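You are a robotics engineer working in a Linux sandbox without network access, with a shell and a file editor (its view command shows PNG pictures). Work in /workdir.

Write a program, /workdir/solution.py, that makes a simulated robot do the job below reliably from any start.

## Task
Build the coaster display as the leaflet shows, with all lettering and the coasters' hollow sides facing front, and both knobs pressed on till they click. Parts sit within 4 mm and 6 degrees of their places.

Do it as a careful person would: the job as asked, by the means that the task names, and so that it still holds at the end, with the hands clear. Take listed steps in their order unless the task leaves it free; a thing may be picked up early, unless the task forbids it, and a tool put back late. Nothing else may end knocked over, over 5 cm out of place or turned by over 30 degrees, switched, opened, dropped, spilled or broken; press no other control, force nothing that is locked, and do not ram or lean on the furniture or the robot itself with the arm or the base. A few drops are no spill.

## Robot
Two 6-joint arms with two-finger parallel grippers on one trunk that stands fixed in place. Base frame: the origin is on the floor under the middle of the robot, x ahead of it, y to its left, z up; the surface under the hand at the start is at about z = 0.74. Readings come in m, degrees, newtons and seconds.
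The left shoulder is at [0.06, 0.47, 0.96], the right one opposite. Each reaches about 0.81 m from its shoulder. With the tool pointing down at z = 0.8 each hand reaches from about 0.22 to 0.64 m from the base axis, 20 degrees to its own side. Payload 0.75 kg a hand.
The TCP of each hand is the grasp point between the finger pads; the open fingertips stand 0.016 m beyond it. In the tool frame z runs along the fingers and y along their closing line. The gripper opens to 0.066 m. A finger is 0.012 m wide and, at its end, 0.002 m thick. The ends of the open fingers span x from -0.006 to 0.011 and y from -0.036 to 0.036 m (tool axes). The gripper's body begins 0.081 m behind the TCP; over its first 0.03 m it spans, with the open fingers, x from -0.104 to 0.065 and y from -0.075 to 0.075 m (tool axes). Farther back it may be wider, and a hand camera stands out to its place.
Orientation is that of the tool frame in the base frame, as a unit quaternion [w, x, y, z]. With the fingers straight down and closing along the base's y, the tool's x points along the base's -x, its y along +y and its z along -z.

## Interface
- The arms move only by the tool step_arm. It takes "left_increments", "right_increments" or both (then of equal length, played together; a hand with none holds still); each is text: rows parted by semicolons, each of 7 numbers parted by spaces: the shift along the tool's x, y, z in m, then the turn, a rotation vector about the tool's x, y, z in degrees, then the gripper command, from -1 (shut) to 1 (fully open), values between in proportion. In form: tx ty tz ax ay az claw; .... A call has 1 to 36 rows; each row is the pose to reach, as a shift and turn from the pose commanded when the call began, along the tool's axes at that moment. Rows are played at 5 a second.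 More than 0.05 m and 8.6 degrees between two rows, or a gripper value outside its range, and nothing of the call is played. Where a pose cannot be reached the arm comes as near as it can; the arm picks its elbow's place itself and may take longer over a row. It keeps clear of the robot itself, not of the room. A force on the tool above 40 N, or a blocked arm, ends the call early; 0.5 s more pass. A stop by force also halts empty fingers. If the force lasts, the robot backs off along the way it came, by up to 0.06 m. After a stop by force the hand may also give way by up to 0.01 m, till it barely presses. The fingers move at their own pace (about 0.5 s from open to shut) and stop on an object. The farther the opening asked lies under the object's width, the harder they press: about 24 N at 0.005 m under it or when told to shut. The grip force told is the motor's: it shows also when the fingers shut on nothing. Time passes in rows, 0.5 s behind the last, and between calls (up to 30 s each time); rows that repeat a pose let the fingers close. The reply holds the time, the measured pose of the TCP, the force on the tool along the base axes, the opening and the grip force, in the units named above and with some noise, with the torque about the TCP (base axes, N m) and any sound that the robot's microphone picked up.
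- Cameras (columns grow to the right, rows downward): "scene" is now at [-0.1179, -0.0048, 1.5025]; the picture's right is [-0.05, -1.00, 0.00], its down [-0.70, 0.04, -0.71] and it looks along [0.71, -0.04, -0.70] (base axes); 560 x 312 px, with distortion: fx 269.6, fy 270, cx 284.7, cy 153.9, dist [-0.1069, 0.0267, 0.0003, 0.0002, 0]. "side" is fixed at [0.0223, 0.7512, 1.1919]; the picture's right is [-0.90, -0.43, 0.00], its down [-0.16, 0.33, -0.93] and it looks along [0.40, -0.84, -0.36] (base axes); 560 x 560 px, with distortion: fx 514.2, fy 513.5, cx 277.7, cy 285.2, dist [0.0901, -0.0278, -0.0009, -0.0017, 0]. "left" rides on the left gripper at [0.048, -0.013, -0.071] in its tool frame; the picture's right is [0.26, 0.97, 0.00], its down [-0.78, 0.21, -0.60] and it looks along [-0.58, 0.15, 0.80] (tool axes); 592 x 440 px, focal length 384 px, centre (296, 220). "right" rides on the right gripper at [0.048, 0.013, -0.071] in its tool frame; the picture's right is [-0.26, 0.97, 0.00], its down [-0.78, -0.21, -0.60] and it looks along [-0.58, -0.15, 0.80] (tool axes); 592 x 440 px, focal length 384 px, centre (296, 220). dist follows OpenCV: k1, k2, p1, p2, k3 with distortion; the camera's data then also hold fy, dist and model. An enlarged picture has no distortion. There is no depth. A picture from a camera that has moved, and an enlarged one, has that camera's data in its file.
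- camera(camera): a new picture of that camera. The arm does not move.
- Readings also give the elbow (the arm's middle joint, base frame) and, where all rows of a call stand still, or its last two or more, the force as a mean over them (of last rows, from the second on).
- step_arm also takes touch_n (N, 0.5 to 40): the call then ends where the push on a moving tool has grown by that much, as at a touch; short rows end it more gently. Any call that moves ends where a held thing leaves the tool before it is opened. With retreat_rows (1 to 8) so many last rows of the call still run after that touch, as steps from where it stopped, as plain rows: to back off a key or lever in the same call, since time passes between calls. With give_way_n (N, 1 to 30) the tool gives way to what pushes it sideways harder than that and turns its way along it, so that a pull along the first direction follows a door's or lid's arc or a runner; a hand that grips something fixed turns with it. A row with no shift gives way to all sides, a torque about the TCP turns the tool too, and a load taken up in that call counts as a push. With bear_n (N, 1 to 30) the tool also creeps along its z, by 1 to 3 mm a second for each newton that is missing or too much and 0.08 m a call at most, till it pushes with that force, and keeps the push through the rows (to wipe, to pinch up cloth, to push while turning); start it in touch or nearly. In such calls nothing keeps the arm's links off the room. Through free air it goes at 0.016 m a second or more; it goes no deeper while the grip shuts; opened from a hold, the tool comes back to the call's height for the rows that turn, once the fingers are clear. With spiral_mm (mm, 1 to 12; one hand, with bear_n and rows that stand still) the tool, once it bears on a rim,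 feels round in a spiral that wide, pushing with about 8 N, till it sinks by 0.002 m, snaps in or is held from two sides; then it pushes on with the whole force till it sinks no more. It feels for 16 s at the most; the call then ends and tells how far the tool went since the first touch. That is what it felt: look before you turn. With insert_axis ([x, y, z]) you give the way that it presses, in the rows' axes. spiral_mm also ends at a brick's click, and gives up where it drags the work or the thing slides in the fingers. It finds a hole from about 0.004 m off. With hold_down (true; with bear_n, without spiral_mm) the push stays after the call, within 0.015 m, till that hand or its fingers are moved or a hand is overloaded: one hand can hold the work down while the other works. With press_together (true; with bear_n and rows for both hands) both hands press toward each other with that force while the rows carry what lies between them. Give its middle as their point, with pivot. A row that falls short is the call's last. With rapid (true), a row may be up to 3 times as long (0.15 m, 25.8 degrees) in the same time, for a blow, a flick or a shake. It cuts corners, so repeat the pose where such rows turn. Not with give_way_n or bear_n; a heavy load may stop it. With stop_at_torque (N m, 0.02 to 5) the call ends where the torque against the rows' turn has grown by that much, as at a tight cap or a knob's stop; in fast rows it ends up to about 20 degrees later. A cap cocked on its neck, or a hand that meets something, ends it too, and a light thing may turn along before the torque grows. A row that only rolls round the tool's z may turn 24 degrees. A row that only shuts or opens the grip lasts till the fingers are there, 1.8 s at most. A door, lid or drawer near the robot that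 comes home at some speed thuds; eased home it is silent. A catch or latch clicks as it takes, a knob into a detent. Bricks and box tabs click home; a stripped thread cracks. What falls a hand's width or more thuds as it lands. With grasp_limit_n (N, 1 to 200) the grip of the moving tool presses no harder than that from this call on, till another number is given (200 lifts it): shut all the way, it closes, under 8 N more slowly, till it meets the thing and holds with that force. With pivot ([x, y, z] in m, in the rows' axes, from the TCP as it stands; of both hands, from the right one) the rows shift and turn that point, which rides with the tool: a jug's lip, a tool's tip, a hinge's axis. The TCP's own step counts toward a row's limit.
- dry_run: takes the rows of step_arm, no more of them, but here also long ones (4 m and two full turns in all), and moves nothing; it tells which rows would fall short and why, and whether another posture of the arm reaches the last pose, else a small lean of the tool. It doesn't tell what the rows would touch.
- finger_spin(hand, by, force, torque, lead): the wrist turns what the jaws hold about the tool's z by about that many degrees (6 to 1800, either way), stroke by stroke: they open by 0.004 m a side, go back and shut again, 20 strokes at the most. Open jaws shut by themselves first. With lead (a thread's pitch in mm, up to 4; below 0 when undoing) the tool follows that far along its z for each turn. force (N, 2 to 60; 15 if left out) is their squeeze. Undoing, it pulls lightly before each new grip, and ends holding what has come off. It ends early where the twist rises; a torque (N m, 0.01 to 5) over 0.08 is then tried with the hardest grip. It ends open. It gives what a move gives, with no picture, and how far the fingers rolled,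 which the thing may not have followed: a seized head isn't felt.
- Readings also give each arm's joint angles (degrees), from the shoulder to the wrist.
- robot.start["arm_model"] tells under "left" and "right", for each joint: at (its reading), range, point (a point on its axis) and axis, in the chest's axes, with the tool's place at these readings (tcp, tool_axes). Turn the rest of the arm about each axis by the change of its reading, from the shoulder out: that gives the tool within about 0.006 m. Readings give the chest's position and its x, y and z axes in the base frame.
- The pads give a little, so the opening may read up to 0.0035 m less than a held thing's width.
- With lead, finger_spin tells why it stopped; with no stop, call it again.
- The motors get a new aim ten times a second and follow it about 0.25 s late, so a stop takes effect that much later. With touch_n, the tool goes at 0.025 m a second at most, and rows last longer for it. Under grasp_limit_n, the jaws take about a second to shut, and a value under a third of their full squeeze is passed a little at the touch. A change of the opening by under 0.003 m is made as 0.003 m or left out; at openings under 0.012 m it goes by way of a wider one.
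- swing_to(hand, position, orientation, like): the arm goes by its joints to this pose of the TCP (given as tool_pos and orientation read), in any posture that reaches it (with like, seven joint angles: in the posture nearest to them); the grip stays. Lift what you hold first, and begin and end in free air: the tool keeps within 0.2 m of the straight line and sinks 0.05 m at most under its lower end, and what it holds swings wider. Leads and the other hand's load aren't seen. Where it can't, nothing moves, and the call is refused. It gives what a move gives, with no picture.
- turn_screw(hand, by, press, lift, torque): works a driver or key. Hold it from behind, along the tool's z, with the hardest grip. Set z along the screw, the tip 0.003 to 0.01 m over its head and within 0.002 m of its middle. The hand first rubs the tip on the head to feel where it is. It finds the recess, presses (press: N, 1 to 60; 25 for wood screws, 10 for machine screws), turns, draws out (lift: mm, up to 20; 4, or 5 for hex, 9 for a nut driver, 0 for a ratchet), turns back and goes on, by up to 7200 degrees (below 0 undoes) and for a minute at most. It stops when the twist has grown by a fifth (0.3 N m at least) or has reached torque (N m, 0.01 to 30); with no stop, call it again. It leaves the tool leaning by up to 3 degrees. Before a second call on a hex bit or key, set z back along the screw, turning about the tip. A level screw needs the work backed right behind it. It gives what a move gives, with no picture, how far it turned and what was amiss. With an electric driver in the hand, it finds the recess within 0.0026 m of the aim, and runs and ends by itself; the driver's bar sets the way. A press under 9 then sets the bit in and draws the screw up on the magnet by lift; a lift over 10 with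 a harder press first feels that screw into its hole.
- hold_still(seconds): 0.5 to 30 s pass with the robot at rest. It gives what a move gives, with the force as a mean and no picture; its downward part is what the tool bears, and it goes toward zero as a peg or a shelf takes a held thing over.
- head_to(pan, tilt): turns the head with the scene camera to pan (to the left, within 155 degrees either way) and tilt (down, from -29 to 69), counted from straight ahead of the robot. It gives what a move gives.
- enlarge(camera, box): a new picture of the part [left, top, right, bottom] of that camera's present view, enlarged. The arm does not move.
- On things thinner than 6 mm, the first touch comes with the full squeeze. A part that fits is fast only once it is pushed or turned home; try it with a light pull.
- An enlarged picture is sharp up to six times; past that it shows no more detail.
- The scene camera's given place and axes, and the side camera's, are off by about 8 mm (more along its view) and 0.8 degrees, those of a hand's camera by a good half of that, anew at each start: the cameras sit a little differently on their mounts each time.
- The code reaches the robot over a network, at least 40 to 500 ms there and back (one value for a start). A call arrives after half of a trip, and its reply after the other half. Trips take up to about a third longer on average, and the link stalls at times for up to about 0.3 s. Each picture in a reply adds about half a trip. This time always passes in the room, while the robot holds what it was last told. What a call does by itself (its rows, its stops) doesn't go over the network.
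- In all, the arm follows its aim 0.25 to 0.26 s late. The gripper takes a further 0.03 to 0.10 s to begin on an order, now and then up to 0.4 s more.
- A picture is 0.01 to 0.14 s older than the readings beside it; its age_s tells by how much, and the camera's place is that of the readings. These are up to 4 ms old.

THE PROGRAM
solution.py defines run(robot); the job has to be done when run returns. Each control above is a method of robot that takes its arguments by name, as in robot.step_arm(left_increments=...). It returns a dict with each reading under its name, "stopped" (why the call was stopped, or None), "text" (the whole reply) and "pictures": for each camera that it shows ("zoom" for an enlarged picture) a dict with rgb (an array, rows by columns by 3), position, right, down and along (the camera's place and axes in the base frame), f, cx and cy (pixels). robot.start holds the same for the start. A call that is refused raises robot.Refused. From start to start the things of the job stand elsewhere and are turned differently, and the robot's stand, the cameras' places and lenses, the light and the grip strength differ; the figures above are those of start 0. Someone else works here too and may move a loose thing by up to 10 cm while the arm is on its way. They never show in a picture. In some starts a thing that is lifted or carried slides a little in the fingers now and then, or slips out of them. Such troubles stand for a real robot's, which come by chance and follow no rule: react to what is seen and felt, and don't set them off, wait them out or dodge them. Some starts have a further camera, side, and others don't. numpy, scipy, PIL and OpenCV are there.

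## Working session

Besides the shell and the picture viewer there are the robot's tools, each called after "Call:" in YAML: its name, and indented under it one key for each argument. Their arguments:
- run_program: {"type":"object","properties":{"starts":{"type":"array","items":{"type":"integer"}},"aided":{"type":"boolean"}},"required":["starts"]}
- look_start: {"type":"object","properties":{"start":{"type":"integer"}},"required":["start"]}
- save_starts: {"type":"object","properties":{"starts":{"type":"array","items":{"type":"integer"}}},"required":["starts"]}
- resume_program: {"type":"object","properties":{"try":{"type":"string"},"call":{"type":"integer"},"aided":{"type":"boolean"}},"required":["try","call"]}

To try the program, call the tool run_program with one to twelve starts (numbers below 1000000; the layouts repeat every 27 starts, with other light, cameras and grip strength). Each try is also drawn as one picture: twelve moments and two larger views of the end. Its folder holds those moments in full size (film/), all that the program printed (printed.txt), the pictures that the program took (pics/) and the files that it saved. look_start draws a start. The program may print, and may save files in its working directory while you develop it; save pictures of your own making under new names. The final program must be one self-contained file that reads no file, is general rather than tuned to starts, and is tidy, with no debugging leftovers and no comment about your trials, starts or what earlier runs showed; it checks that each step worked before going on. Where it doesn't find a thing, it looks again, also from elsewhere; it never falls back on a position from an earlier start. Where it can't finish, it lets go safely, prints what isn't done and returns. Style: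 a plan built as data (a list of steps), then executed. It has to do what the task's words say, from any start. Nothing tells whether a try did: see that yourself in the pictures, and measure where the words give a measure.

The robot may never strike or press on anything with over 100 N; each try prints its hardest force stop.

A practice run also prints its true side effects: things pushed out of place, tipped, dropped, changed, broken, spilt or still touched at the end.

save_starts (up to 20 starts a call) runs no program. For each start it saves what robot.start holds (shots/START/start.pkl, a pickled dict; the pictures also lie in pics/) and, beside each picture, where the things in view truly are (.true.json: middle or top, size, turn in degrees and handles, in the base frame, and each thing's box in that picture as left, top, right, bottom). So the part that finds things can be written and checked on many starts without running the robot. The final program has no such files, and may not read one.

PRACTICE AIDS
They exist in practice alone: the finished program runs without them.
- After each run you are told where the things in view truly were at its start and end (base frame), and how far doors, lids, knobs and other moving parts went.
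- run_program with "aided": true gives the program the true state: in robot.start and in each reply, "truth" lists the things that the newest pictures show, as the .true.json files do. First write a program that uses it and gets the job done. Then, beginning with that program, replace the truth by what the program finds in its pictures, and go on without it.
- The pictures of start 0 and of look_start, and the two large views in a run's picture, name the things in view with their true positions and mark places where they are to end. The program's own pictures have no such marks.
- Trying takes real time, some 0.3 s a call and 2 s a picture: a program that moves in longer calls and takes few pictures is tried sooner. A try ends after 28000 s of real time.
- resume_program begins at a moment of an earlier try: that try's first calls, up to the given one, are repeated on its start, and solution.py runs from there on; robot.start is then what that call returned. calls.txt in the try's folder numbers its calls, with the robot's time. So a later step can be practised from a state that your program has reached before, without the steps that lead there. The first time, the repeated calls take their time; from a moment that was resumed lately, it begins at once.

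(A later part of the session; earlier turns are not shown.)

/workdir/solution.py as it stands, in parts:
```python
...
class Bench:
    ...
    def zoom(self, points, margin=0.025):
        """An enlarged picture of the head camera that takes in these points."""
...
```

View /workdir/dev/a.png

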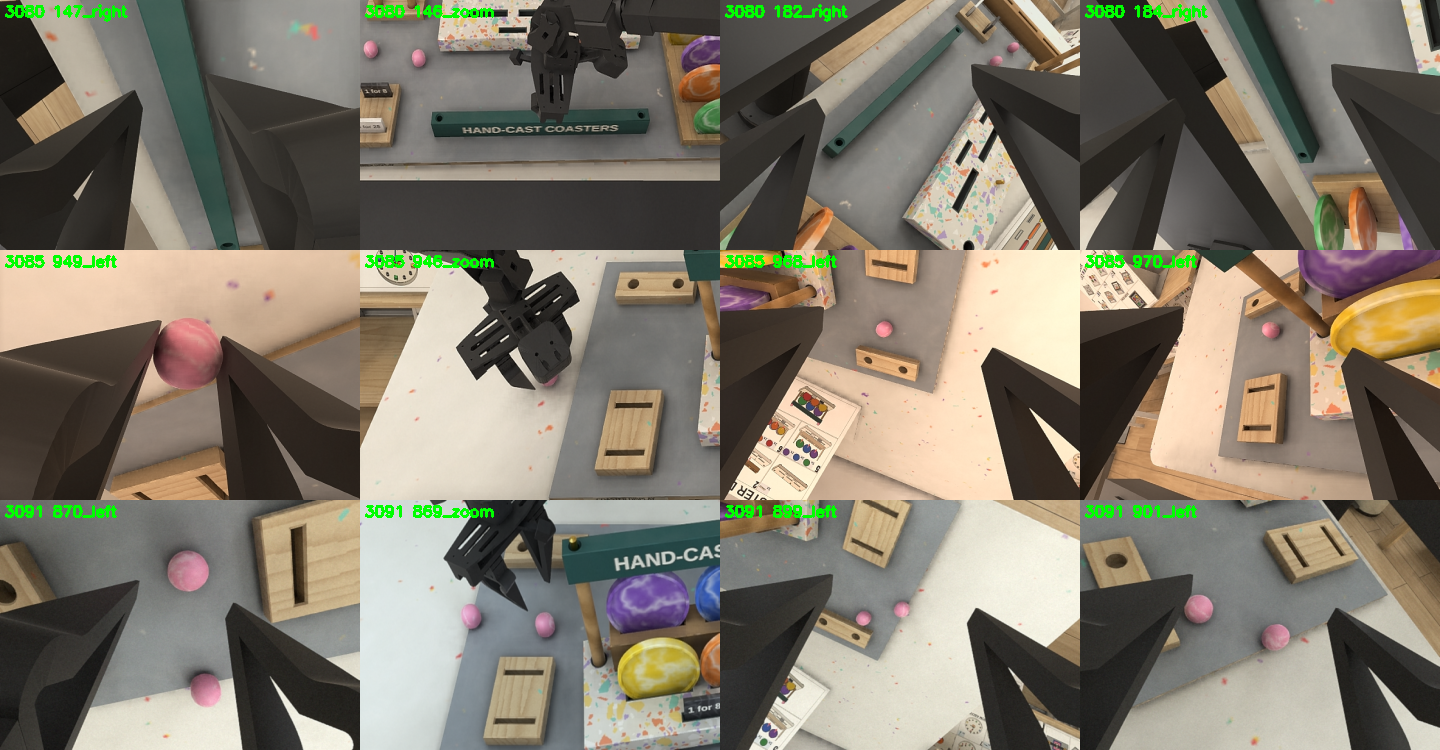

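Call:
run_program:
  starts: [3092,3093,3094,3095,3096,3097,3098,3099,3100,3101,3102,3104]

```text
start 3092: the program ran to its end; ended at 1489 s after 924 calls; force stops 0; side effects: none; picture: runs/075_start3092/film.png
truly, at the start (base frame, m): terrazzo display plinth middle [0.541, -0.011, 0.777], turned 83.0 degrees; slotted oak riser middle [0.421, -0.041, 0.771], turned -91.0 degrees; purple display coaster middle [0.43, -0.361, 0.8], turned -91.0 degrees; blue display coaster middle [0.592, -0.347, 0.8], turned -91.0 degrees; green display coaster middle [0.322, -0.359, 0.8], turned -91.0 degrees; yellow display coaster middle [0.484, -0.345, 0.8], turned -91.0 degrees; orange display coaster middle [0.376, -0.344, 0.8], turned -91.0 degrees; red display coaster middle [0.538, -0.362, 0.8], turned -91.0 degrees; sign post middle [0.58, 0.297, 0.852], turned -91.0 degrees; sign post middle [0.579, 0.227, 0.852], turned -91.0 degrees; header sign middle [0.365, -0.04, 0.769], turned -95.0 degrees; black price tile middle [0.4, 0.265, 0.774], turned -91.0 degrees; white price tile middle [0.34, 0.265, 0.774], turned -91.0 degrees; post knob middle [0.475, 0.313, 0.762], turned 6.0 degrees; post knob middle [0.489, 0.229, 0.762], turned -91.0 degrees; coaster display work board middle [0.461, -0.041, 0.753], turned -91.0 degrees
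truly, at the end (base frame, m): terrazzo display plinth middle [0.374, -0.005, 0.777], turned 90.0 degrees; slotted oak riser middle [0.338, -0.005, 0.813], turned -90.0 degrees; purple display coaster middle [0.339, -0.113, 0.868], turned 90.0 degrees; blue display coaster middle [0.338, -0.002, 0.868], turned 90.0 degrees; green display coaster middle [0.338, 0.103, 0.868], turned 90.0 degrees; yellow display coaster middle [0.387, -0.108, 0.823], turned 90.0 degrees; orange display coaster middle [0.387, -0.007, 0.823], turned 90.0 degrees; red display coaster middle [0.386, 0.104, 0.823], turned 90.0 degrees; sign post middle [0.336, 0.175, 0.871], turned -102.0 degrees; sign post middle [0.339, -0.185, 0.871], turned 158.0 degrees; header sign middle [0.337, -0.005, 0.943], turned 90.0 degrees; black price tile middle [0.423, -0.058, 0.8], turned 90.0 degrees; white price tile middle [0.422, 0.048, 0.8], turned 90.0 degrees; post knob middle [0.336, 0.175, 0.977], turned 163.0 degrees; post knob middle [0.339, -0.184, 0.977], turned 174.0 degrees
The display is built.

start 3093: the program ran to its end; ended at 1346 s after 945 calls; force stops 0; side effects: none; picture: runs/075_start3093/film.png
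truly, at the start (base frame, m): terrazzo display plinth middle [0.49, -0.026, 0.777], turned -89.0 degrees; slotted oak riser middle [0.365, -0.028, 0.771], turned -89.0 degrees; purple display coaster middle [0.383, -0.348, 0.8], turned -89.0 degrees; blue display coaster middle [0.545, -0.329, 0.8], turned -89.0 degrees; green display coaster middle [0.275, -0.35, 0.8], turned -89.0 degrees; yellow display coaster middle [0.437, -0.331, 0.8], turned -89.0 degrees; orange display coaster middle [0.329, -0.333, 0.8], turned -89.0 degrees; red display coaster middle [0.491, -0.346, 0.8], turned -89.0 degrees; sign post middle [0.515, 0.314, 0.852], turned -89.0 degrees; sign post middle [0.516, 0.244, 0.852], turned -89.0 degrees; header sign middle [0.285, -0.029, 0.769], turned -89.0 degrees; black price tile middle [0.336, 0.277, 0.774], turned -89.0 degrees; white price tile middle [0.276, 0.276, 0.774], turned -89.0 degrees; post knob middle [0.412, 0.288, 0.762], turned -62.0 degrees; post knob middle [0.426, 0.243, 0.762], turned -89.0 degrees; coaster display work board middle [0.405, -0.027, 0.753], turned -89.0 degrees
truly, at the end (base frame, m): terrazzo display plinth middle [0.356, -0.01, 0.777], turned -80.0 degrees; slotted oak riser middle [0.393, -0.004, 0.813], turned 100.0 degrees; purple display coaster middle [0.375, 0.104, 0.868], turned -80.0 degrees; blue display coaster middle [0.393, -0.006, 0.868], turned -80.0 degrees; green display coaster middle [0.412, -0.111, 0.868], turned -80.0 degrees; yellow display coaster middle [0.327, 0.096, 0.823], turned -80.0 degrees; orange display coaster middle [0.344, -0.009, 0.823], turned -80.0 degrees; red display coaster middle [0.362, -0.114, 0.823], turned -80.0 degrees; sign post middle [0.363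, 0.174, 0.871], turned 141.0 degrees; sign post middle [0.423, -0.181, 0.871], turned -138.0 degrees; header sign middle [0.393, -0.004, 0.943], turned -80.0 degrees; black price tile middle [0.301, 0.034, 0.8], turned -80.0 degrees; white price tile middle [0.318, -0.07, 0.8], turned -80.0 degrees; post knob middle [0.363, 0.174, 0.977], turned -163.0 degrees; post knob middle [0.423, -0.181, 0.977], turned 86.0 degrees
The display is built.

start 3094: the program ran to its end; ended at 1590 s after 982 calls; force stops 0; side effects: none; picture: runs/075_start3094/film.png
truly, at the start (base frame, m): terrazzo display plinth middle [0.559, -0.076, 0.777], turned -91.0 degrees; slotted oak riser middle [0.434, -0.074, 0.771], turned -91.0 degrees; purple display coaster middle [0.444, -0.395, 0.8], turned -91.0 degrees; blue display coaster middle [0.606, -0.38, 0.8], turned -91.0 degrees; green display coaster middle [0.336, -0.393, 0.8], turned -91.0 degrees; yellow display coaster middle [0.498, -0.379, 0.8], turned -91.0 degrees; orange display coaster middle [0.39, -0.378, 0.8], turned -91.0 degrees; red display coaster middle [0.552, -0.396, 0.8], turned -91.0 degrees; sign post middle [0.593, 0.264, 0.852], turned -91.0 degrees; sign post middle [0.592, 0.194, 0.852], turned -91.0 degrees; header sign middle [0.309, -0.026, 0.769], turned -92.0 degrees; black price tile middle [0.413, 0.231, 0.774], turned -91.0 degrees; white price tile middle [0.353, 0.232, 0.774], turned -91.0 degrees; post knob middle [0.518, 0.275, 0.762], turned -6.0 degrees; post knob middle [0.502, 0.176, 0.762], turned 118.0 degrees; coaster display work board middle [0.474, -0.075, 0.753], turned -91.0 degrees
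truly, at the end (base frame, m): terrazzo display plinth middle [0.382, -0.044, 0.777], turned -89.0 degrees; slotted oak riser middle [0.418, -0.044, 0.813], turned -89.0 degrees; purple display coaster middle [0.416, 0.063, 0.868], turned -89.0 degrees; blue display coaster middle [0.419, -0.047, 0.868], turned -89.0 degrees; green display coaster middle [0.421, -0.147, 0.868], turned -89.0 degrees; yellow display coaster middle [0.368, 0.064, 0.823], turned -89.0 degrees; orange display coaster middle [0.37, -0.042, 0.823], turned -89.0 degrees; red display coaster middle [0.372, -0.148, 0.823], turned -89.0 degrees; sign post middle [0.415, 0.136, 0.871], turned 170.0 degrees; sign post middle [0.422, -0.224, 0.871], turned 52.0 degrees; header sign middle [0.419, -0.044, 0.943], turned -89.0 degrees; black price tile middle [0.333, 0.008, 0.8], turned -89.0 degrees; white price tile middle [0.335, -0.098, 0.8], turned -89.0 degrees; post knob middle [0.415, 0.136, 0.977], turned 77.0 degrees; post knob middle [0.422, -0.223, 0.977], turned -69.0 degrees
The display is built.

start 3095: the program ran to its end; ended at 1491 s after 956 calls; force stops 0; side effects: none; picture: runs/075_start3095/film.png
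truly, at the start (base frame, m): terrazzo display plinth middle [0.544, -0.055, 0.777], turned -89.0 degrees; slotted oak riser middle [0.419, -0.057, 0.771], turned -89.0 degrees; purple display coaster middle [0.437, -0.377, 0.8], turned -89.0 degrees; blue display coaster middle [0.598, -0.358, 0.8], turned -89.0 degrees; green display coaster middle [0.329, -0.378, 0.8], turned -89.0 degrees; yellow display coaster middle [0.49, -0.36, 0.8], turned -89.0 degrees; orange display coaster middle [0.382, -0.362, 0.8], turned -89.0 degrees; red display coaster middle [0.545, -0.375, 0.8], turned -89.0 degrees; sign post middle [0.569, 0.285, 0.852], turned -89.0 degrees; sign post middle [0.57, 0.215, 0.852], turned -89.0 degrees; header sign middle [0.339, -0.058, 0.769], turned -89.0 degrees; black price tile middle [0.389, 0.248, 0.774], turned -89.0 degrees; white price tile middle [0.329, 0.247, 0.774], turned -89.0 degrees; post knob middle [0.478, 0.263, 0.762], turned -138.0 degrees; post knob middle [0.48, 0.214, 0.762], turned -89.0 degrees; coaster display work board middle [0.459, -0.056, 0.753], turned -89.0 degrees
truly, at the end (base frame, m): terrazzo display plinth middle [0.367, -0.028, 0.777], turned -87.0 degrees; slotted oak riser middle [0.404, -0.026, 0.813], turned -87.0 degrees; purple display coaster middle [0.4, 0.083, 0.868], turned -87.0 degrees; blue display coaster middle [0.405, -0.029, 0.868], turned -87.0 degrees; green display coaster middle [0.41, -0.129, 0.868], turned -87.0 degrees; yellow display coaster middle [0.35, 0.074, 0.823], turned -87.0 degrees; orange display coaster middle [0.355, -0.026, 0.823], turned -87.0 degrees; red display coaster middle [0.361, -0.137, 0.823], turned -87.0 degrees; sign post middle [0.395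, 0.154, 0.871], turned 155.0 degrees; sign post middle [0.413, -0.206, 0.871], turned -140.0 degrees; header sign middle [0.404, -0.026, 0.943], turned -87.0 degrees; black price tile middle [0.317, 0.022, 0.8], turned -87.0 degrees; white price tile middle [0.322, -0.083, 0.8], turned -87.0 degrees; post knob middle [0.395, 0.154, 0.977], turned 118.0 degrees; post knob middle [0.413, -0.206, 0.977], turned -115.0 degrees
Trouble: a move ended early: stopped in row 1 (right hand): the held thing left the tool; the commanded pose is now the measured one.
The display is built.

start 3096: the program ran to its end; ended at 1476 s after 931 calls; force stops 0; side effects: none; picture: runs/075_start3096/film.png
truly, at the start (base frame, m): terrazzo display plinth middle [0.555, 0.055, 0.777], turned -91.0 degrees; slotted oak riser middle [0.43, 0.058, 0.771], turned -91.0 degrees; purple display coaster middle [0.436, -0.262, 0.8], turned -91.0 degrees; blue display coaster middle [0.598, -0.25, 0.8], turned -91.0 degrees; green display coaster middle [0.328, -0.26, 0.8], turned -91.0 degrees; yellow display coaster middle [0.49, -0.248, 0.8], turned -91.0 degrees; orange display coaster middle [0.382, -0.245, 0.8], turned -91.0 degrees; red display coaster middle [0.543, -0.265, 0.8], turned -91.0 degrees; sign post middle [0.593, 0.394, 0.852], turned -91.0 degrees; sign post middle [0.591, 0.324, 0.852], turned -91.0 degrees; header sign middle [0.35, 0.06, 0.769], turned -91.0 degrees; black price tile middle [0.412, 0.363, 0.774], turned -91.0 degrees; white price tile middle [0.352, 0.365, 0.774], turned -91.0 degrees; post knob middle [0.502, 0.412, 0.762], turned 93.0 degrees; post knob middle [0.493, 0.306, 0.762], turned 27.0 degrees; coaster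 display work board middle [0.47, 0.057, 0.753], turned -91.0 degrees
truly, at the end (base frame, m): terrazzo display plinth middle [0.38, 0.028, 0.777], turned -93.0 degrees; slotted oak riser middle [0.416, 0.026, 0.813], turned -94.0 degrees; purple display coaster middle [0.424, 0.134, 0.868], turned -94.0 degrees; blue display coaster middle [0.416, 0.023, 0.868], turned -94.0 degrees; green display coaster middle [0.41, -0.077, 0.868], turned -94.0 degrees; yellow display coaster middle [0.374, 0.136, 0.823], turned -93.0 degrees; orange display coaster middle [0.368, 0.026, 0.823], turned -93.0 degrees; red display coaster middle [0.362, -0.074, 0.823], turned -93.0 degrees; sign post middle [0.428, 0.206, 0.871], turned -124.0 degrees; sign post middle [0.406, -0.154, 0.871], turned -176.0 degrees; header sign middle [0.417, 0.026, 0.943], turned -93.0 degrees; black price tile middle [0.335, 0.084, 0.8], turned -93.0 degrees; white price tile middle [0.329, -0.022, 0.8], turned -93.0 degrees; post knob middle [0.428, 0.206, 0.977], turned 162.0 degrees; post knob middle [0.406, -0.154, 0.977], turned 45.0 degrees
Trouble: a move ended early: stopped in row 6 (left hand): the held thing left the tool; the commanded pose is now the measured one.
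The display is built.

start 3097: the program ran to its end; ended at 1708 s after 969 calls; force stops 0; side effects: none; picture: runs/075_start3097/film.png
truly, at the start (base frame, m): terrazzo display plinth middle [0.533, -0.039, 0.777], turned -91.0 degrees; slotted oak riser middle [0.41, -0.106, 0.771], turned -88.0 degrees; purple display coaster middle [0.416, -0.357, 0.8], turned -91.0 degrees; blue display coaster middle [0.578, -0.344, 0.8], turned -91.0 degrees; green display coaster middle [0.308, -0.355, 0.8], turned -91.0 degrees; yellow display coaster middle [0.47, -0.342, 0.8], turned -91.0 degrees; orange display coaster middle [0.362, -0.34, 0.8], turned -91.0 degrees; red display coaster middle [0.524, -0.359, 0.8], turned -91.0 degrees; sign post middle [0.569, 0.3, 0.852], turned -91.0 degrees; sign post middle [0.567, 0.23, 0.852], turned -91.0 degrees; header sign middle [0.324, 0.002, 0.769], turned 100.0 degrees; black price tile middle [0.388, 0.268, 0.774], turned -91.0 degrees; white price tile middle [0.328, 0.269, 0.774], turned -91.0 degrees; post knob middle [0.465, 0.358, 0.762], turned -174.0 degrees; post knob middle [0.479, 0.206, 0.762], turned -60.0 degrees; coaster display work board middle [0.448, -0.038, 0.753], turned -91.0 degrees
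truly, at the end (base frame, m): terrazzo display plinth middle [0.371, -0.005, 0.777], turned -89.0 degrees; slotted oak riser middle [0.409, -0.004, 0.813], turned 91.0 degrees; purple display coaster middle [0.407, 0.099, 0.868], turned -89.0 degrees; blue display coaster middle [0.409, -0.004, 0.868], turned -89.0 degrees; green display coaster middle [0.411, -0.108, 0.868], turned -89.0 degrees; yellow display coaster middle [0.357, 0.101, 0.823], turned -89.0 degrees; orange display coaster middle [0.359, -0.003, 0.823], turned -89.0 degrees; red display coaster middle [0.362, -0.111, 0.823], turned -89.0 degrees; sign post middle [0.404, 0.175, 0.871], turned 159.0 degrees; sign post middle [0.412, -0.185, 0.871], turned -147.0 degrees; header sign middle [0.408, -0.005, 0.943], turned -89.0 degrees; black price tile middle [0.322, 0.047, 0.8], turned -89.0 degrees; white price tile middle [0.324, -0.059, 0.8], turned -89.0 degrees; post knob middle [0.404, 0.175, 0.977], turned -103.0 degrees; post knob middle [0.412, -0.184, 0.977], turned 152.0 degrees
The display is built.

start 3098: the program ran to its end; ended at 1372 s after 923 calls; force stops 0; side effects: none; picture: runs/075_start3098/film.png
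truly, at the start (base frame, m): terrazzo display plinth middle [0.505, 0.013, 0.777], turned -90.0 degrees; slotted oak riser middle [0.38, 0.012, 0.771], turned -90.0 degrees; purple display coaster middle [0.394, -0.308, 0.8], turned -90.0 degrees; blue display coaster middle [0.556, -0.291, 0.8], turned -90.0 degrees; green display coaster middle [0.286, -0.309, 0.8], turned -90.0 degrees; yellow display coaster middle [0.448, -0.292, 0.8], turned -90.0 degrees; orange display coaster middle [0.34, -0.292, 0.8], turned -90.0 degrees; red display coaster middle [0.502, -0.307, 0.8], turned -90.0 degrees; sign post middle [0.533, 0.353, 0.852], turned -90.0 degrees; sign post middle [0.533, 0.283, 0.852], turned -90.0 degrees; header sign middle [0.311, 0.001, 0.769], turned 89.0 degrees; black price tile middle [0.353, 0.317, 0.774], turned -90.0 degrees; white price tile middle [0.293, 0.317, 0.774], turned -90.0 degrees; post knob middle [0.453, 0.408, 0.762], turned -139.0 degrees; post knob middle [0.463, 0.255, 0.762], turned 27.0 degrees; coaster display work board middle [0.42, 0.012, 0.753], turned -90.0 degrees
truly, at the end (base frame, m): terrazzo display plinth middle [0.376, 0.005, 0.777], turned -92.0 degrees; slotted oak riser middle [0.413, 0.004, 0.813], turned -92.0 degrees; purple display coaster middle [0.416, 0.109, 0.868], turned -92.0 degrees; blue display coaster middle [0.413, 0.006, 0.868], turned -92.0 degrees; green display coaster middle [0.41, -0.099, 0.868], turned -92.0 degrees; yellow display coaster middle [0.367, 0.108, 0.823], turned -92.0 degrees; orange display coaster middle [0.364, 0.008, 0.823], turned -92.0 degrees; red display coaster middle [0.36, -0.098, 0.823], turned -92.0 degrees; sign post middle [0.418, 0.184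, 0.871], turned 149.0 degrees; sign post middle [0.407, -0.176, 0.871], turned -139.0 degrees; header sign middle [0.413, 0.004, 0.943], turned -92.0 degrees; black price tile middle [0.329, 0.059, 0.8], turned -92.0 degrees; white price tile middle [0.327, -0.047, 0.8], turned -92.0 degrees; post knob middle [0.418, 0.184, 0.977], turned -79.0 degrees; post knob middle [0.407, -0.176, 0.977], turned 128.0 degrees
The display is built.

start 3099: the program ran to its end; ended at 1593 s after 1072 calls; force stops 0; side effects: none; picture: runs/075_start3099/film.png
truly, at the start (base frame, m): terrazzo display plinth middle [0.567, 0.012, 0.773], turned -91.0 degrees; slotted oak riser middle [0.363, -0.065, 0.771], turned 94.0 degrees; purple display coaster middle [0.388, -0.322, 0.8], turned -90.0 degrees; blue display coaster middle [0.55, -0.306, 0.8], turned -90.0 degrees; green display coaster middle [0.28, -0.322, 0.8], turned -90.0 degrees; yellow display coaster middle [0.442, -0.306, 0.8], turned -90.0 degrees; orange display coaster middle [0.334, -0.306, 0.8], turned -90.0 degrees; red display coaster middle [0.496, -0.322, 0.8], turned -90.0 degrees; sign post middle [0.53, 0.338, 0.852], turned -90.0 degrees; sign post middle [0.53, 0.268, 0.852], turned -90.0 degrees; header sign middle [0.295, -0.002, 0.769], turned -90.0 degrees; black price tile middle [0.35, 0.303, 0.774], turned -90.0 degrees; white price tile middle [0.29, 0.303, 0.774], turned -90.0 degrees; post knob middle [0.46, 0.349, 0.762], turned 28.0 degrees; post knob middle [0.449, 0.197, 0.762], turned -17.0 degrees; coaster display work board middle [0.415, -0.002, 0.753], turned -90.0 degrees
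truly, at the end (base frame, m): terrazzo display plinth middle [0.363, 0.005, 0.777], turned -93.0 degrees; slotted oak riser middle [0.4, 0.004, 0.813], turned 87.0 degrees; purple display coaster middle [0.405, 0.109, 0.868], turned -93.0 degrees; blue display coaster middle [0.401, 0.006, 0.868], turned -93.0 degrees; green display coaster middle [0.395, -0.1, 0.868], turned -93.0 degrees; yellow display coaster middle [0.356, 0.109, 0.823], turned -92.0 degrees; orange display coaster middle [0.351, 0.006, 0.823], turned -93.0 degrees; red display coaster middle [0.346, -0.103, 0.823], turned -93.0 degrees; sign post middle [0.408, 0.183, 0.871], turned -143.0 degrees; sign post middle [0.392, -0.176, 0.871], turned 166.0 degrees; header sign middle [0.401, 0.003, 0.943], turned -93.0 degrees; black price tile middle [0.318, 0.06, 0.8], turned -93.0 degrees; white price tile middle [0.313, -0.045, 0.8], turned -93.0 degrees; post knob middle [0.409, 0.183, 0.977], turned -100.0 degrees; post knob middle [0.392, -0.177, 0.977], turned -14.0 degrees
The display is built.

start 3100: the program ran to its end; ended at 1495 s after 1040 calls; force stops 0; side effects: none; picture: runs/075_start3100/film.png
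truly, at the start (base frame, m): terrazzo display plinth middle [0.555, -0.078, 0.777], turned -92.0 degrees; slotted oak riser middle [0.43, -0.073, 0.771], turned -92.0 degrees; purple display coaster middle [0.43, -0.393, 0.8], turned -92.0 degrees; blue display coaster middle [0.593, -0.383, 0.8], turned -92.0 degrees; green display coaster middle [0.322, -0.389, 0.8], turned -92.0 degrees; yellow display coaster middle [0.485, -0.379, 0.8], turned -92.0 degrees; orange display coaster middle [0.377, -0.375, 0.8], turned -92.0 degrees; red display coaster middle [0.538, -0.397, 0.8], turned -92.0 degrees; sign post middle [0.598, 0.261, 0.852], turned -92.0 degrees; sign post middle [0.595, 0.191, 0.852], turned -92.0 degrees; header sign middle [0.343, 0.004, 0.769], turned -105.0 degrees; black price tile middle [0.417, 0.233, 0.774], turned -92.0 degrees; white price tile middle [0.357, 0.235, 0.774], turned -92.0 degrees; post knob middle [0.482, 0.37, 0.753], turned -60.0 degrees; post knob middle [0.489, 0.168, 0.762], turned 67.0 degrees; coaster display work board middle [0.47, -0.074, 0.753], turned -92.0 degrees
truly, at the end (base frame, m): terrazzo display plinth middle [0.379, -0.042, 0.777], turned -90.0 degrees; slotted oak riser middle [0.416, -0.041, 0.813], turned -90.0 degrees; purple display coaster middle [0.416, 0.068, 0.868], turned -90.0 degrees; blue display coaster middle [0.416, -0.044, 0.868], turned -90.0 degrees; green display coaster middle [0.417, -0.144, 0.868], turned -90.0 degrees; yellow display coaster middle [0.367, 0.067, 0.823], turned -90.0 degrees; orange display coaster middle [0.367, -0.039, 0.823], turned -90.0 degrees; red display coaster middle [0.367, -0.145, 0.823], turned -90.0 degrees; sign post middle [0.415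, 0.139, 0.871], turned -102.0 degrees; sign post middle [0.416, -0.222, 0.871], turned -146.0 degrees; header sign middle [0.416, -0.042, 0.943], turned -90.0 degrees; black price tile middle [0.331, 0.011, 0.8], turned -90.0 degrees; white price tile middle [0.331, -0.095, 0.8], turned -90.0 degrees; post knob middle [0.415, 0.139, 0.977], turned -173.0 degrees; post knob middle [0.416, -0.222, 0.977], turned -144.0 degrees
The display is built.

start 3101: the program ran to its end; ended at 1330 s after 904 calls; force stops 0; side effects: none; picture: runs/075_start3101/film.png
truly, at the start (base frame, m): terrazzo display plinth middle [0.491, -0.026, 0.777], turned -90.0 degrees; slotted oak riser middle [0.366, -0.025, 0.771], turned -90.0 degrees; purple display coaster middle [0.377, -0.345, 0.8], turned -90.0 degrees; blue display coaster middle [0.539, -0.33, 0.8], turned -90.0 degrees; green display coaster middle [0.269, -0.344, 0.8], turned -90.0 degrees; yellow display coaster middle [0.431, -0.329, 0.8], turned -90.0 degrees; orange display coaster middle [0.323, -0.328, 0.8], turned -90.0 degrees; red display coaster middle [0.485, -0.346, 0.8], turned -90.0 degrees; sign post middle [0.524, 0.314, 0.852], turned -90.0 degrees; sign post middle [0.524, 0.244, 0.852], turned -90.0 degrees; header sign middle [0.285, -0.011, 0.769], turned 80.0 degrees; black price tile middle [0.344, 0.28, 0.774], turned -90.0 degrees; white price tile middle [0.284, 0.281, 0.774], turned -90.0 degrees; post knob middle [0.427, 0.297, 0.762], turned 93.0 degrees; post knob middle [0.414, 0.237, 0.762], turned 17.0 degrees; coaster display work board middle [0.406, -0.025, 0.753], turned -90.0 degrees
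truly, at the end (base frame, m): terrazzo display plinth middle [0.356, -0.011, 0.777], turned -87.0 degrees; slotted oak riser middle [0.394, -0.009, 0.813], turned -87.0 degrees; purple display coaster middle [0.388, 0.099, 0.868], turned -87.0 degrees; blue display coaster middle [0.394, -0.008, 0.868], turned -87.0 degrees; green display coaster middle [0.4, -0.112, 0.868], turned -87.0 degrees; yellow display coaster middle [0.339, 0.091, 0.823], turned -87.0 degrees; orange display coaster middle [0.345, -0.01, 0.823], turned -87.0 degrees; red display coaster middle [0.351, -0.12, 0.823], turned -87.0 degrees; sign post middle [0.383, 0.171, 0.871], turned -176.0 degrees; sign post middle [0.404, -0.189, 0.871], turned -158.0 degrees; header sign middle [0.394, -0.009, 0.943], turned -87.0 degrees; black price tile middle [0.306, 0.038, 0.8], turned -87.0 degrees; white price tile middle [0.312, -0.067, 0.8], turned -87.0 degrees; post knob middle [0.383, 0.17, 0.977], turned 157.0 degrees; post knob middle [0.404, -0.188, 0.977], turned -157.0 degrees
The display is built.

start 3102: the program ran to its end; ended at 1504 s after 998 calls; force stops 0; side effects: none; picture: runs/075_start3102/film.png
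truly, at the start (base frame, m): terrazzo display plinth middle [0.59, -0.04, 0.777], turned -90.0 degrees; slotted oak riser middle [0.465, -0.039, 0.771], turned -90.0 degrees; purple display coaster middle [0.475, -0.359, 0.8], turned -90.0 degrees; blue display coaster middle [0.638, -0.345, 0.8], turned -90.0 degrees; green display coaster middle [0.367, -0.358, 0.8], turned -90.0 degrees; yellow display coaster middle [0.53, -0.344, 0.8], turned -90.0 degrees; orange display coaster middle [0.422, -0.343, 0.8], turned -90.0 degrees; red display coaster middle [0.583, -0.36, 0.8], turned -90.0 degrees; sign post middle [0.623, 0.3, 0.852], turned -90.0 degrees; sign post middle [0.622, 0.23, 0.852], turned -90.0 degrees; header sign middle [0.379, -0.02, 0.769], turned 85.0 degrees; black price tile middle [0.442, 0.266, 0.774], turned -90.0 degrees; white price tile middle [0.382, 0.267, 0.774], turned -90.0 degrees; post knob middle [0.526, 0.35, 0.762], turned -42.0 degrees; post knob middle [0.518, 0.196, 0.762], turned -46.0 degrees; coaster display work board middle [0.505, -0.039, 0.753], turned -90.0 degrees
truly, at the end (base frame, m): terrazzo display plinth middle [0.414, -0.005, 0.777], turned -90.0 degrees; slotted oak riser middle [0.451, -0.005, 0.813], turned -90.0 degrees; purple display coaster middle [0.452, 0.104, 0.868], turned -91.0 degrees; blue display coaster middle [0.451, -0.008, 0.868], turned -90.0 degrees; green display coaster middle [0.451, -0.11, 0.868], turned -91.0 degrees; yellow display coaster middle [0.403, 0.102, 0.823], turned -90.0 degrees; orange display coaster middle [0.402, -0.008, 0.823], turned -90.0 degrees; red display coaster middle [0.401, -0.108, 0.823], turned -91.0 degrees; sign post middle [0.452, 0.175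, 0.871], turned -168.0 degrees; sign post middle [0.45, -0.185, 0.871], turned -170.0 degrees; header sign middle [0.451, -0.005, 0.943], turned -90.0 degrees; black price tile middle [0.367, 0.048, 0.8], turned -90.0 degrees; white price tile middle [0.366, -0.058, 0.8], turned -90.0 degrees; post knob middle [0.452, 0.175, 0.977], turned -167.0 degrees; post knob middle [0.45, -0.185, 0.977], turned 129.0 degrees
Trouble: a move ended early: stopped in row 4 (right hand): the held thing left the tool; the commanded pose is now the measured one.
The display is built.

start 3104: the program ran to its end; ended at 1577 s after 1039 calls; force stops 0; side effects: none; picture: runs/075_start3104/film.png
truly, at the start (base frame, m): terrazzo display plinth middle [0.574, -0.046, 0.777], turned 88.0 degrees; slotted oak riser middle [0.462, -0.131, 0.771], turned 93.0 degrees; purple display coaster middle [0.488, -0.376, 0.8], turned -89.0 degrees; blue display coaster middle [0.65, -0.356, 0.8], turned -89.0 degrees; green display coaster middle [0.38, -0.379, 0.8], turned -89.0 degrees; yellow display coaster middle [0.542, -0.359, 0.8], turned -89.0 degrees; orange display coaster middle [0.434, -0.361, 0.8], turned -89.0 degrees; red display coaster middle [0.596, -0.373, 0.8], turned -89.0 degrees; sign post middle [0.614, 0.288, 0.852], turned -89.0 degrees; sign post middle [0.615, 0.218, 0.852], turned -89.0 degrees; header sign middle [0.387, -0.058, 0.769], turned -89.0 degrees; black price tile middle [0.434, 0.248, 0.774], turned -89.0 degrees; white price tile middle [0.374, 0.247, 0.774], turned -89.0 degrees; post knob middle [0.531, 0.332, 0.762], turned 139.0 degrees; post knob middle [0.533, 0.225, 0.762], turned -35.0 degrees; coaster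 display work board middle [0.507, -0.055, 0.753], turned -89.0 degrees
truly, at the end (base frame, m): terrazzo display plinth middle [0.411, -0.025, 0.777], turned 90.0 degrees; slotted oak riser middle [0.374, -0.025, 0.813], turned 90.0 degrees; purple display coaster middle [0.373, -0.133, 0.868], turned 90.0 degrees; blue display coaster middle [0.374, -0.022, 0.868], turned 90.0 degrees; green display coaster middle [0.375, 0.084, 0.868], turned 90.0 degrees; yellow display coaster middle [0.422, -0.133, 0.823], turned 90.0 degrees; orange display coaster middle [0.424, -0.028, 0.823], turned 90.0 degrees; red display coaster middle [0.424, 0.078, 0.823], turned 90.0 degrees; sign post middle [0.376, 0.155, 0.871], turned -122.0 degrees; sign post middle [0.373, -0.205, 0.871], turned -149.0 degrees; header sign middle [0.375, -0.025, 0.943], turned 90.0 degrees; black price tile middle [0.459, -0.078, 0.8], turned 90.0 degrees; white price tile middle [0.46, 0.028, 0.8], turned 90.0 degrees; post knob middle [0.376, 0.155, 0.977], turned 78.0 degrees; post knob middle [0.373, -0.205, 0.977], turned 158.0 degrees
Trouble: a move ended early: stopped in row 16 (left hand): the held thing left the tool; the commanded pose is now the measured one.
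Trouble: the right hand does not get to the blue coaster.
The display is built.
```

```bash
cd /workdir && cmp solution.py /tmp/solution_074.py && cmp solution.py runs/075_start3104/solution.py && echo "final file = the one tried" && cat > /tmp/chk2.py <<'EOF'
import numpy as np
D={3092:"374 -5 338 -5 339 -113 338 -2 338 103 387 -108 387 -7 386 104 339 -185 336 175 337 -5 423 -58 422 48",
3093:"356 -10 393 -4 375 104 393 -6 412 -111 327 96 344 -9 362 -114 363 174 423 -181 393 -4 301 34 318 -70",
3094:"382 -44 418 -44 416 63 419 -47 421 -147 368 64 370 -42 372 -148 415 136 422 -224 419 -44 333 8 335 -98",
3095:"367 -28 404 -26 400 83 405 -29 410 -129 350 74 355 -26 361 -137 395 154 413 -206 404 -26 317 22 322 -83",
3096:"380 28 416 26 424 134 416 23 410 -77 374 136 368 26 362 -74 428 206 406 -154 417 26 335 84 329 -22",
3097:"371 -5 409 -4 407 99 409 -4 411 -108 357 101 359 -3 362 -111 404 175 412 -185 408 -5 322 47 324 -59",
3098:"376 5 413 4 416 109 413 6 410 -99 367 108 364 8 360 -98 418 184 407 -176 413 4 329 59 327 -47",
3099:"363 5 400 4 405 109 401 6 395 -100 356 109 351 6 346 -103 408 183 392 -176 401 3 318 60 313 -45",
3100:"379 -42 416 -41 416 68 416 -44 417 -144 367 67 367 -39 367 -145 415 139 416 -222 416 -42 331 11 331 -95",
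3101:"356 -11 394 -9 388 99 394 -8 400 -112 339 91 345 -10 351 -120 383 171 404 -189 394 -9 306 38 312 -67",
3102:"414 -5 451 -5 452 104 451 -8 451 -110 403 102 402 -8 401 -108 452 175 450 -185 451 -5 367 48 366 -58",
3104:"411 -25 374 -25 373 -133 374 -22 375 84 422 -133 424 -28 424 78 373 -205 376 155 375 -25 459 -78 460 28"}
A=np.array([(0,0),(38,0),(38,106),(38,0),(38,-106),(-11,106),(-11,0),(-11,-106),(38,180),(38,-180),(38,0),(-47,53),(-47,-53)],float)
out=[]
for s,t in D.items():
    p=np.array(t.split(),float).reshape(-1,2); r=[0,1,8,9,10,11,12]
    a,b=A[r]-A[r].mean(0),p[r]-p[r].mean(0); th=np.arctan2((a[:,0]*b[:,1]-a[:,1]*b[:,0]).sum(),(a*b).sum())
    R=np.array([[np.cos(th),np.sin(th)],[-np.sin(th),np.cos(th)]]); e=(p-p[r].mean(0))@R.T+A[r].mean(0)-A; out.append('%d %.1f'%(s,np.hypot(*e.T).max()))
print(*out,sep=' | ')
EOF
python /tmp/chk2.py; python - <<'EOF'
import glob,cv2,numpy as np,os
ims=[]
for d in sorted(glob.glob('/workdir/runs/075_start*')):
    F=sorted(glob.glob(d+'/pics/*zoom.png'),key=lambda f:int(os.path.basename(f).split('_')[0]))
    im=cv2.resize(cv2.imread(F[-2]),(400,223),interpolation=cv2.INTER_AREA); cv2.putText(im,d[-4:],(4,16),0,.55,(0,160,0),2); ims.append(im)
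cv2.imwrite('/workdir/dev/a.png',np.vstack([np.hstack(ims[i:i+4]) for i in range(0,12,4)]))
EOF
```

```text
final file = the one tried
3092 3.3 | 3093 3.4 | 3094 3.3 | 3095 3.4 | 3096 3.1 | 3097 2.6 | 3098 3.2 | 3099 2.9 | 3100 3.7 | 3101 2.9 | 3102 3.2 | 3104 2.9
```

View /workdir/dev/a.png

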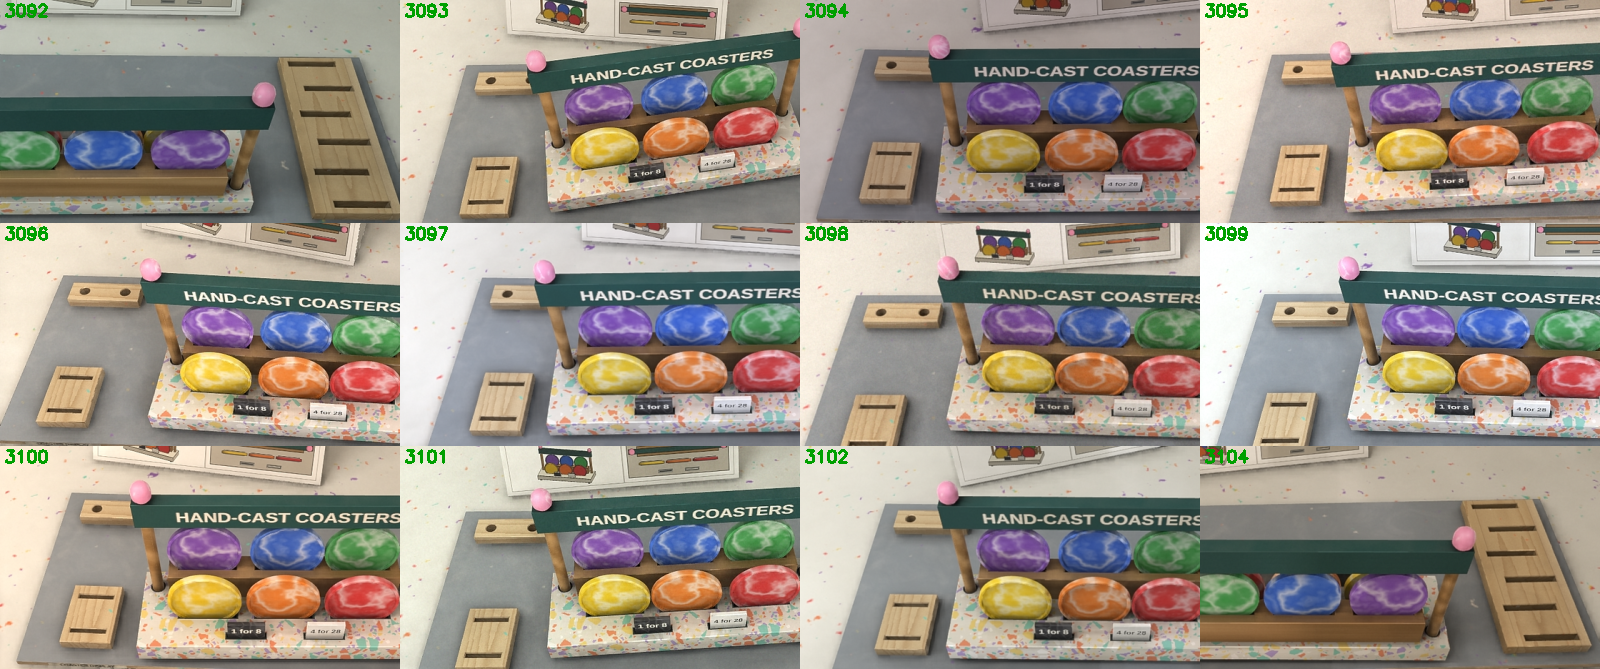

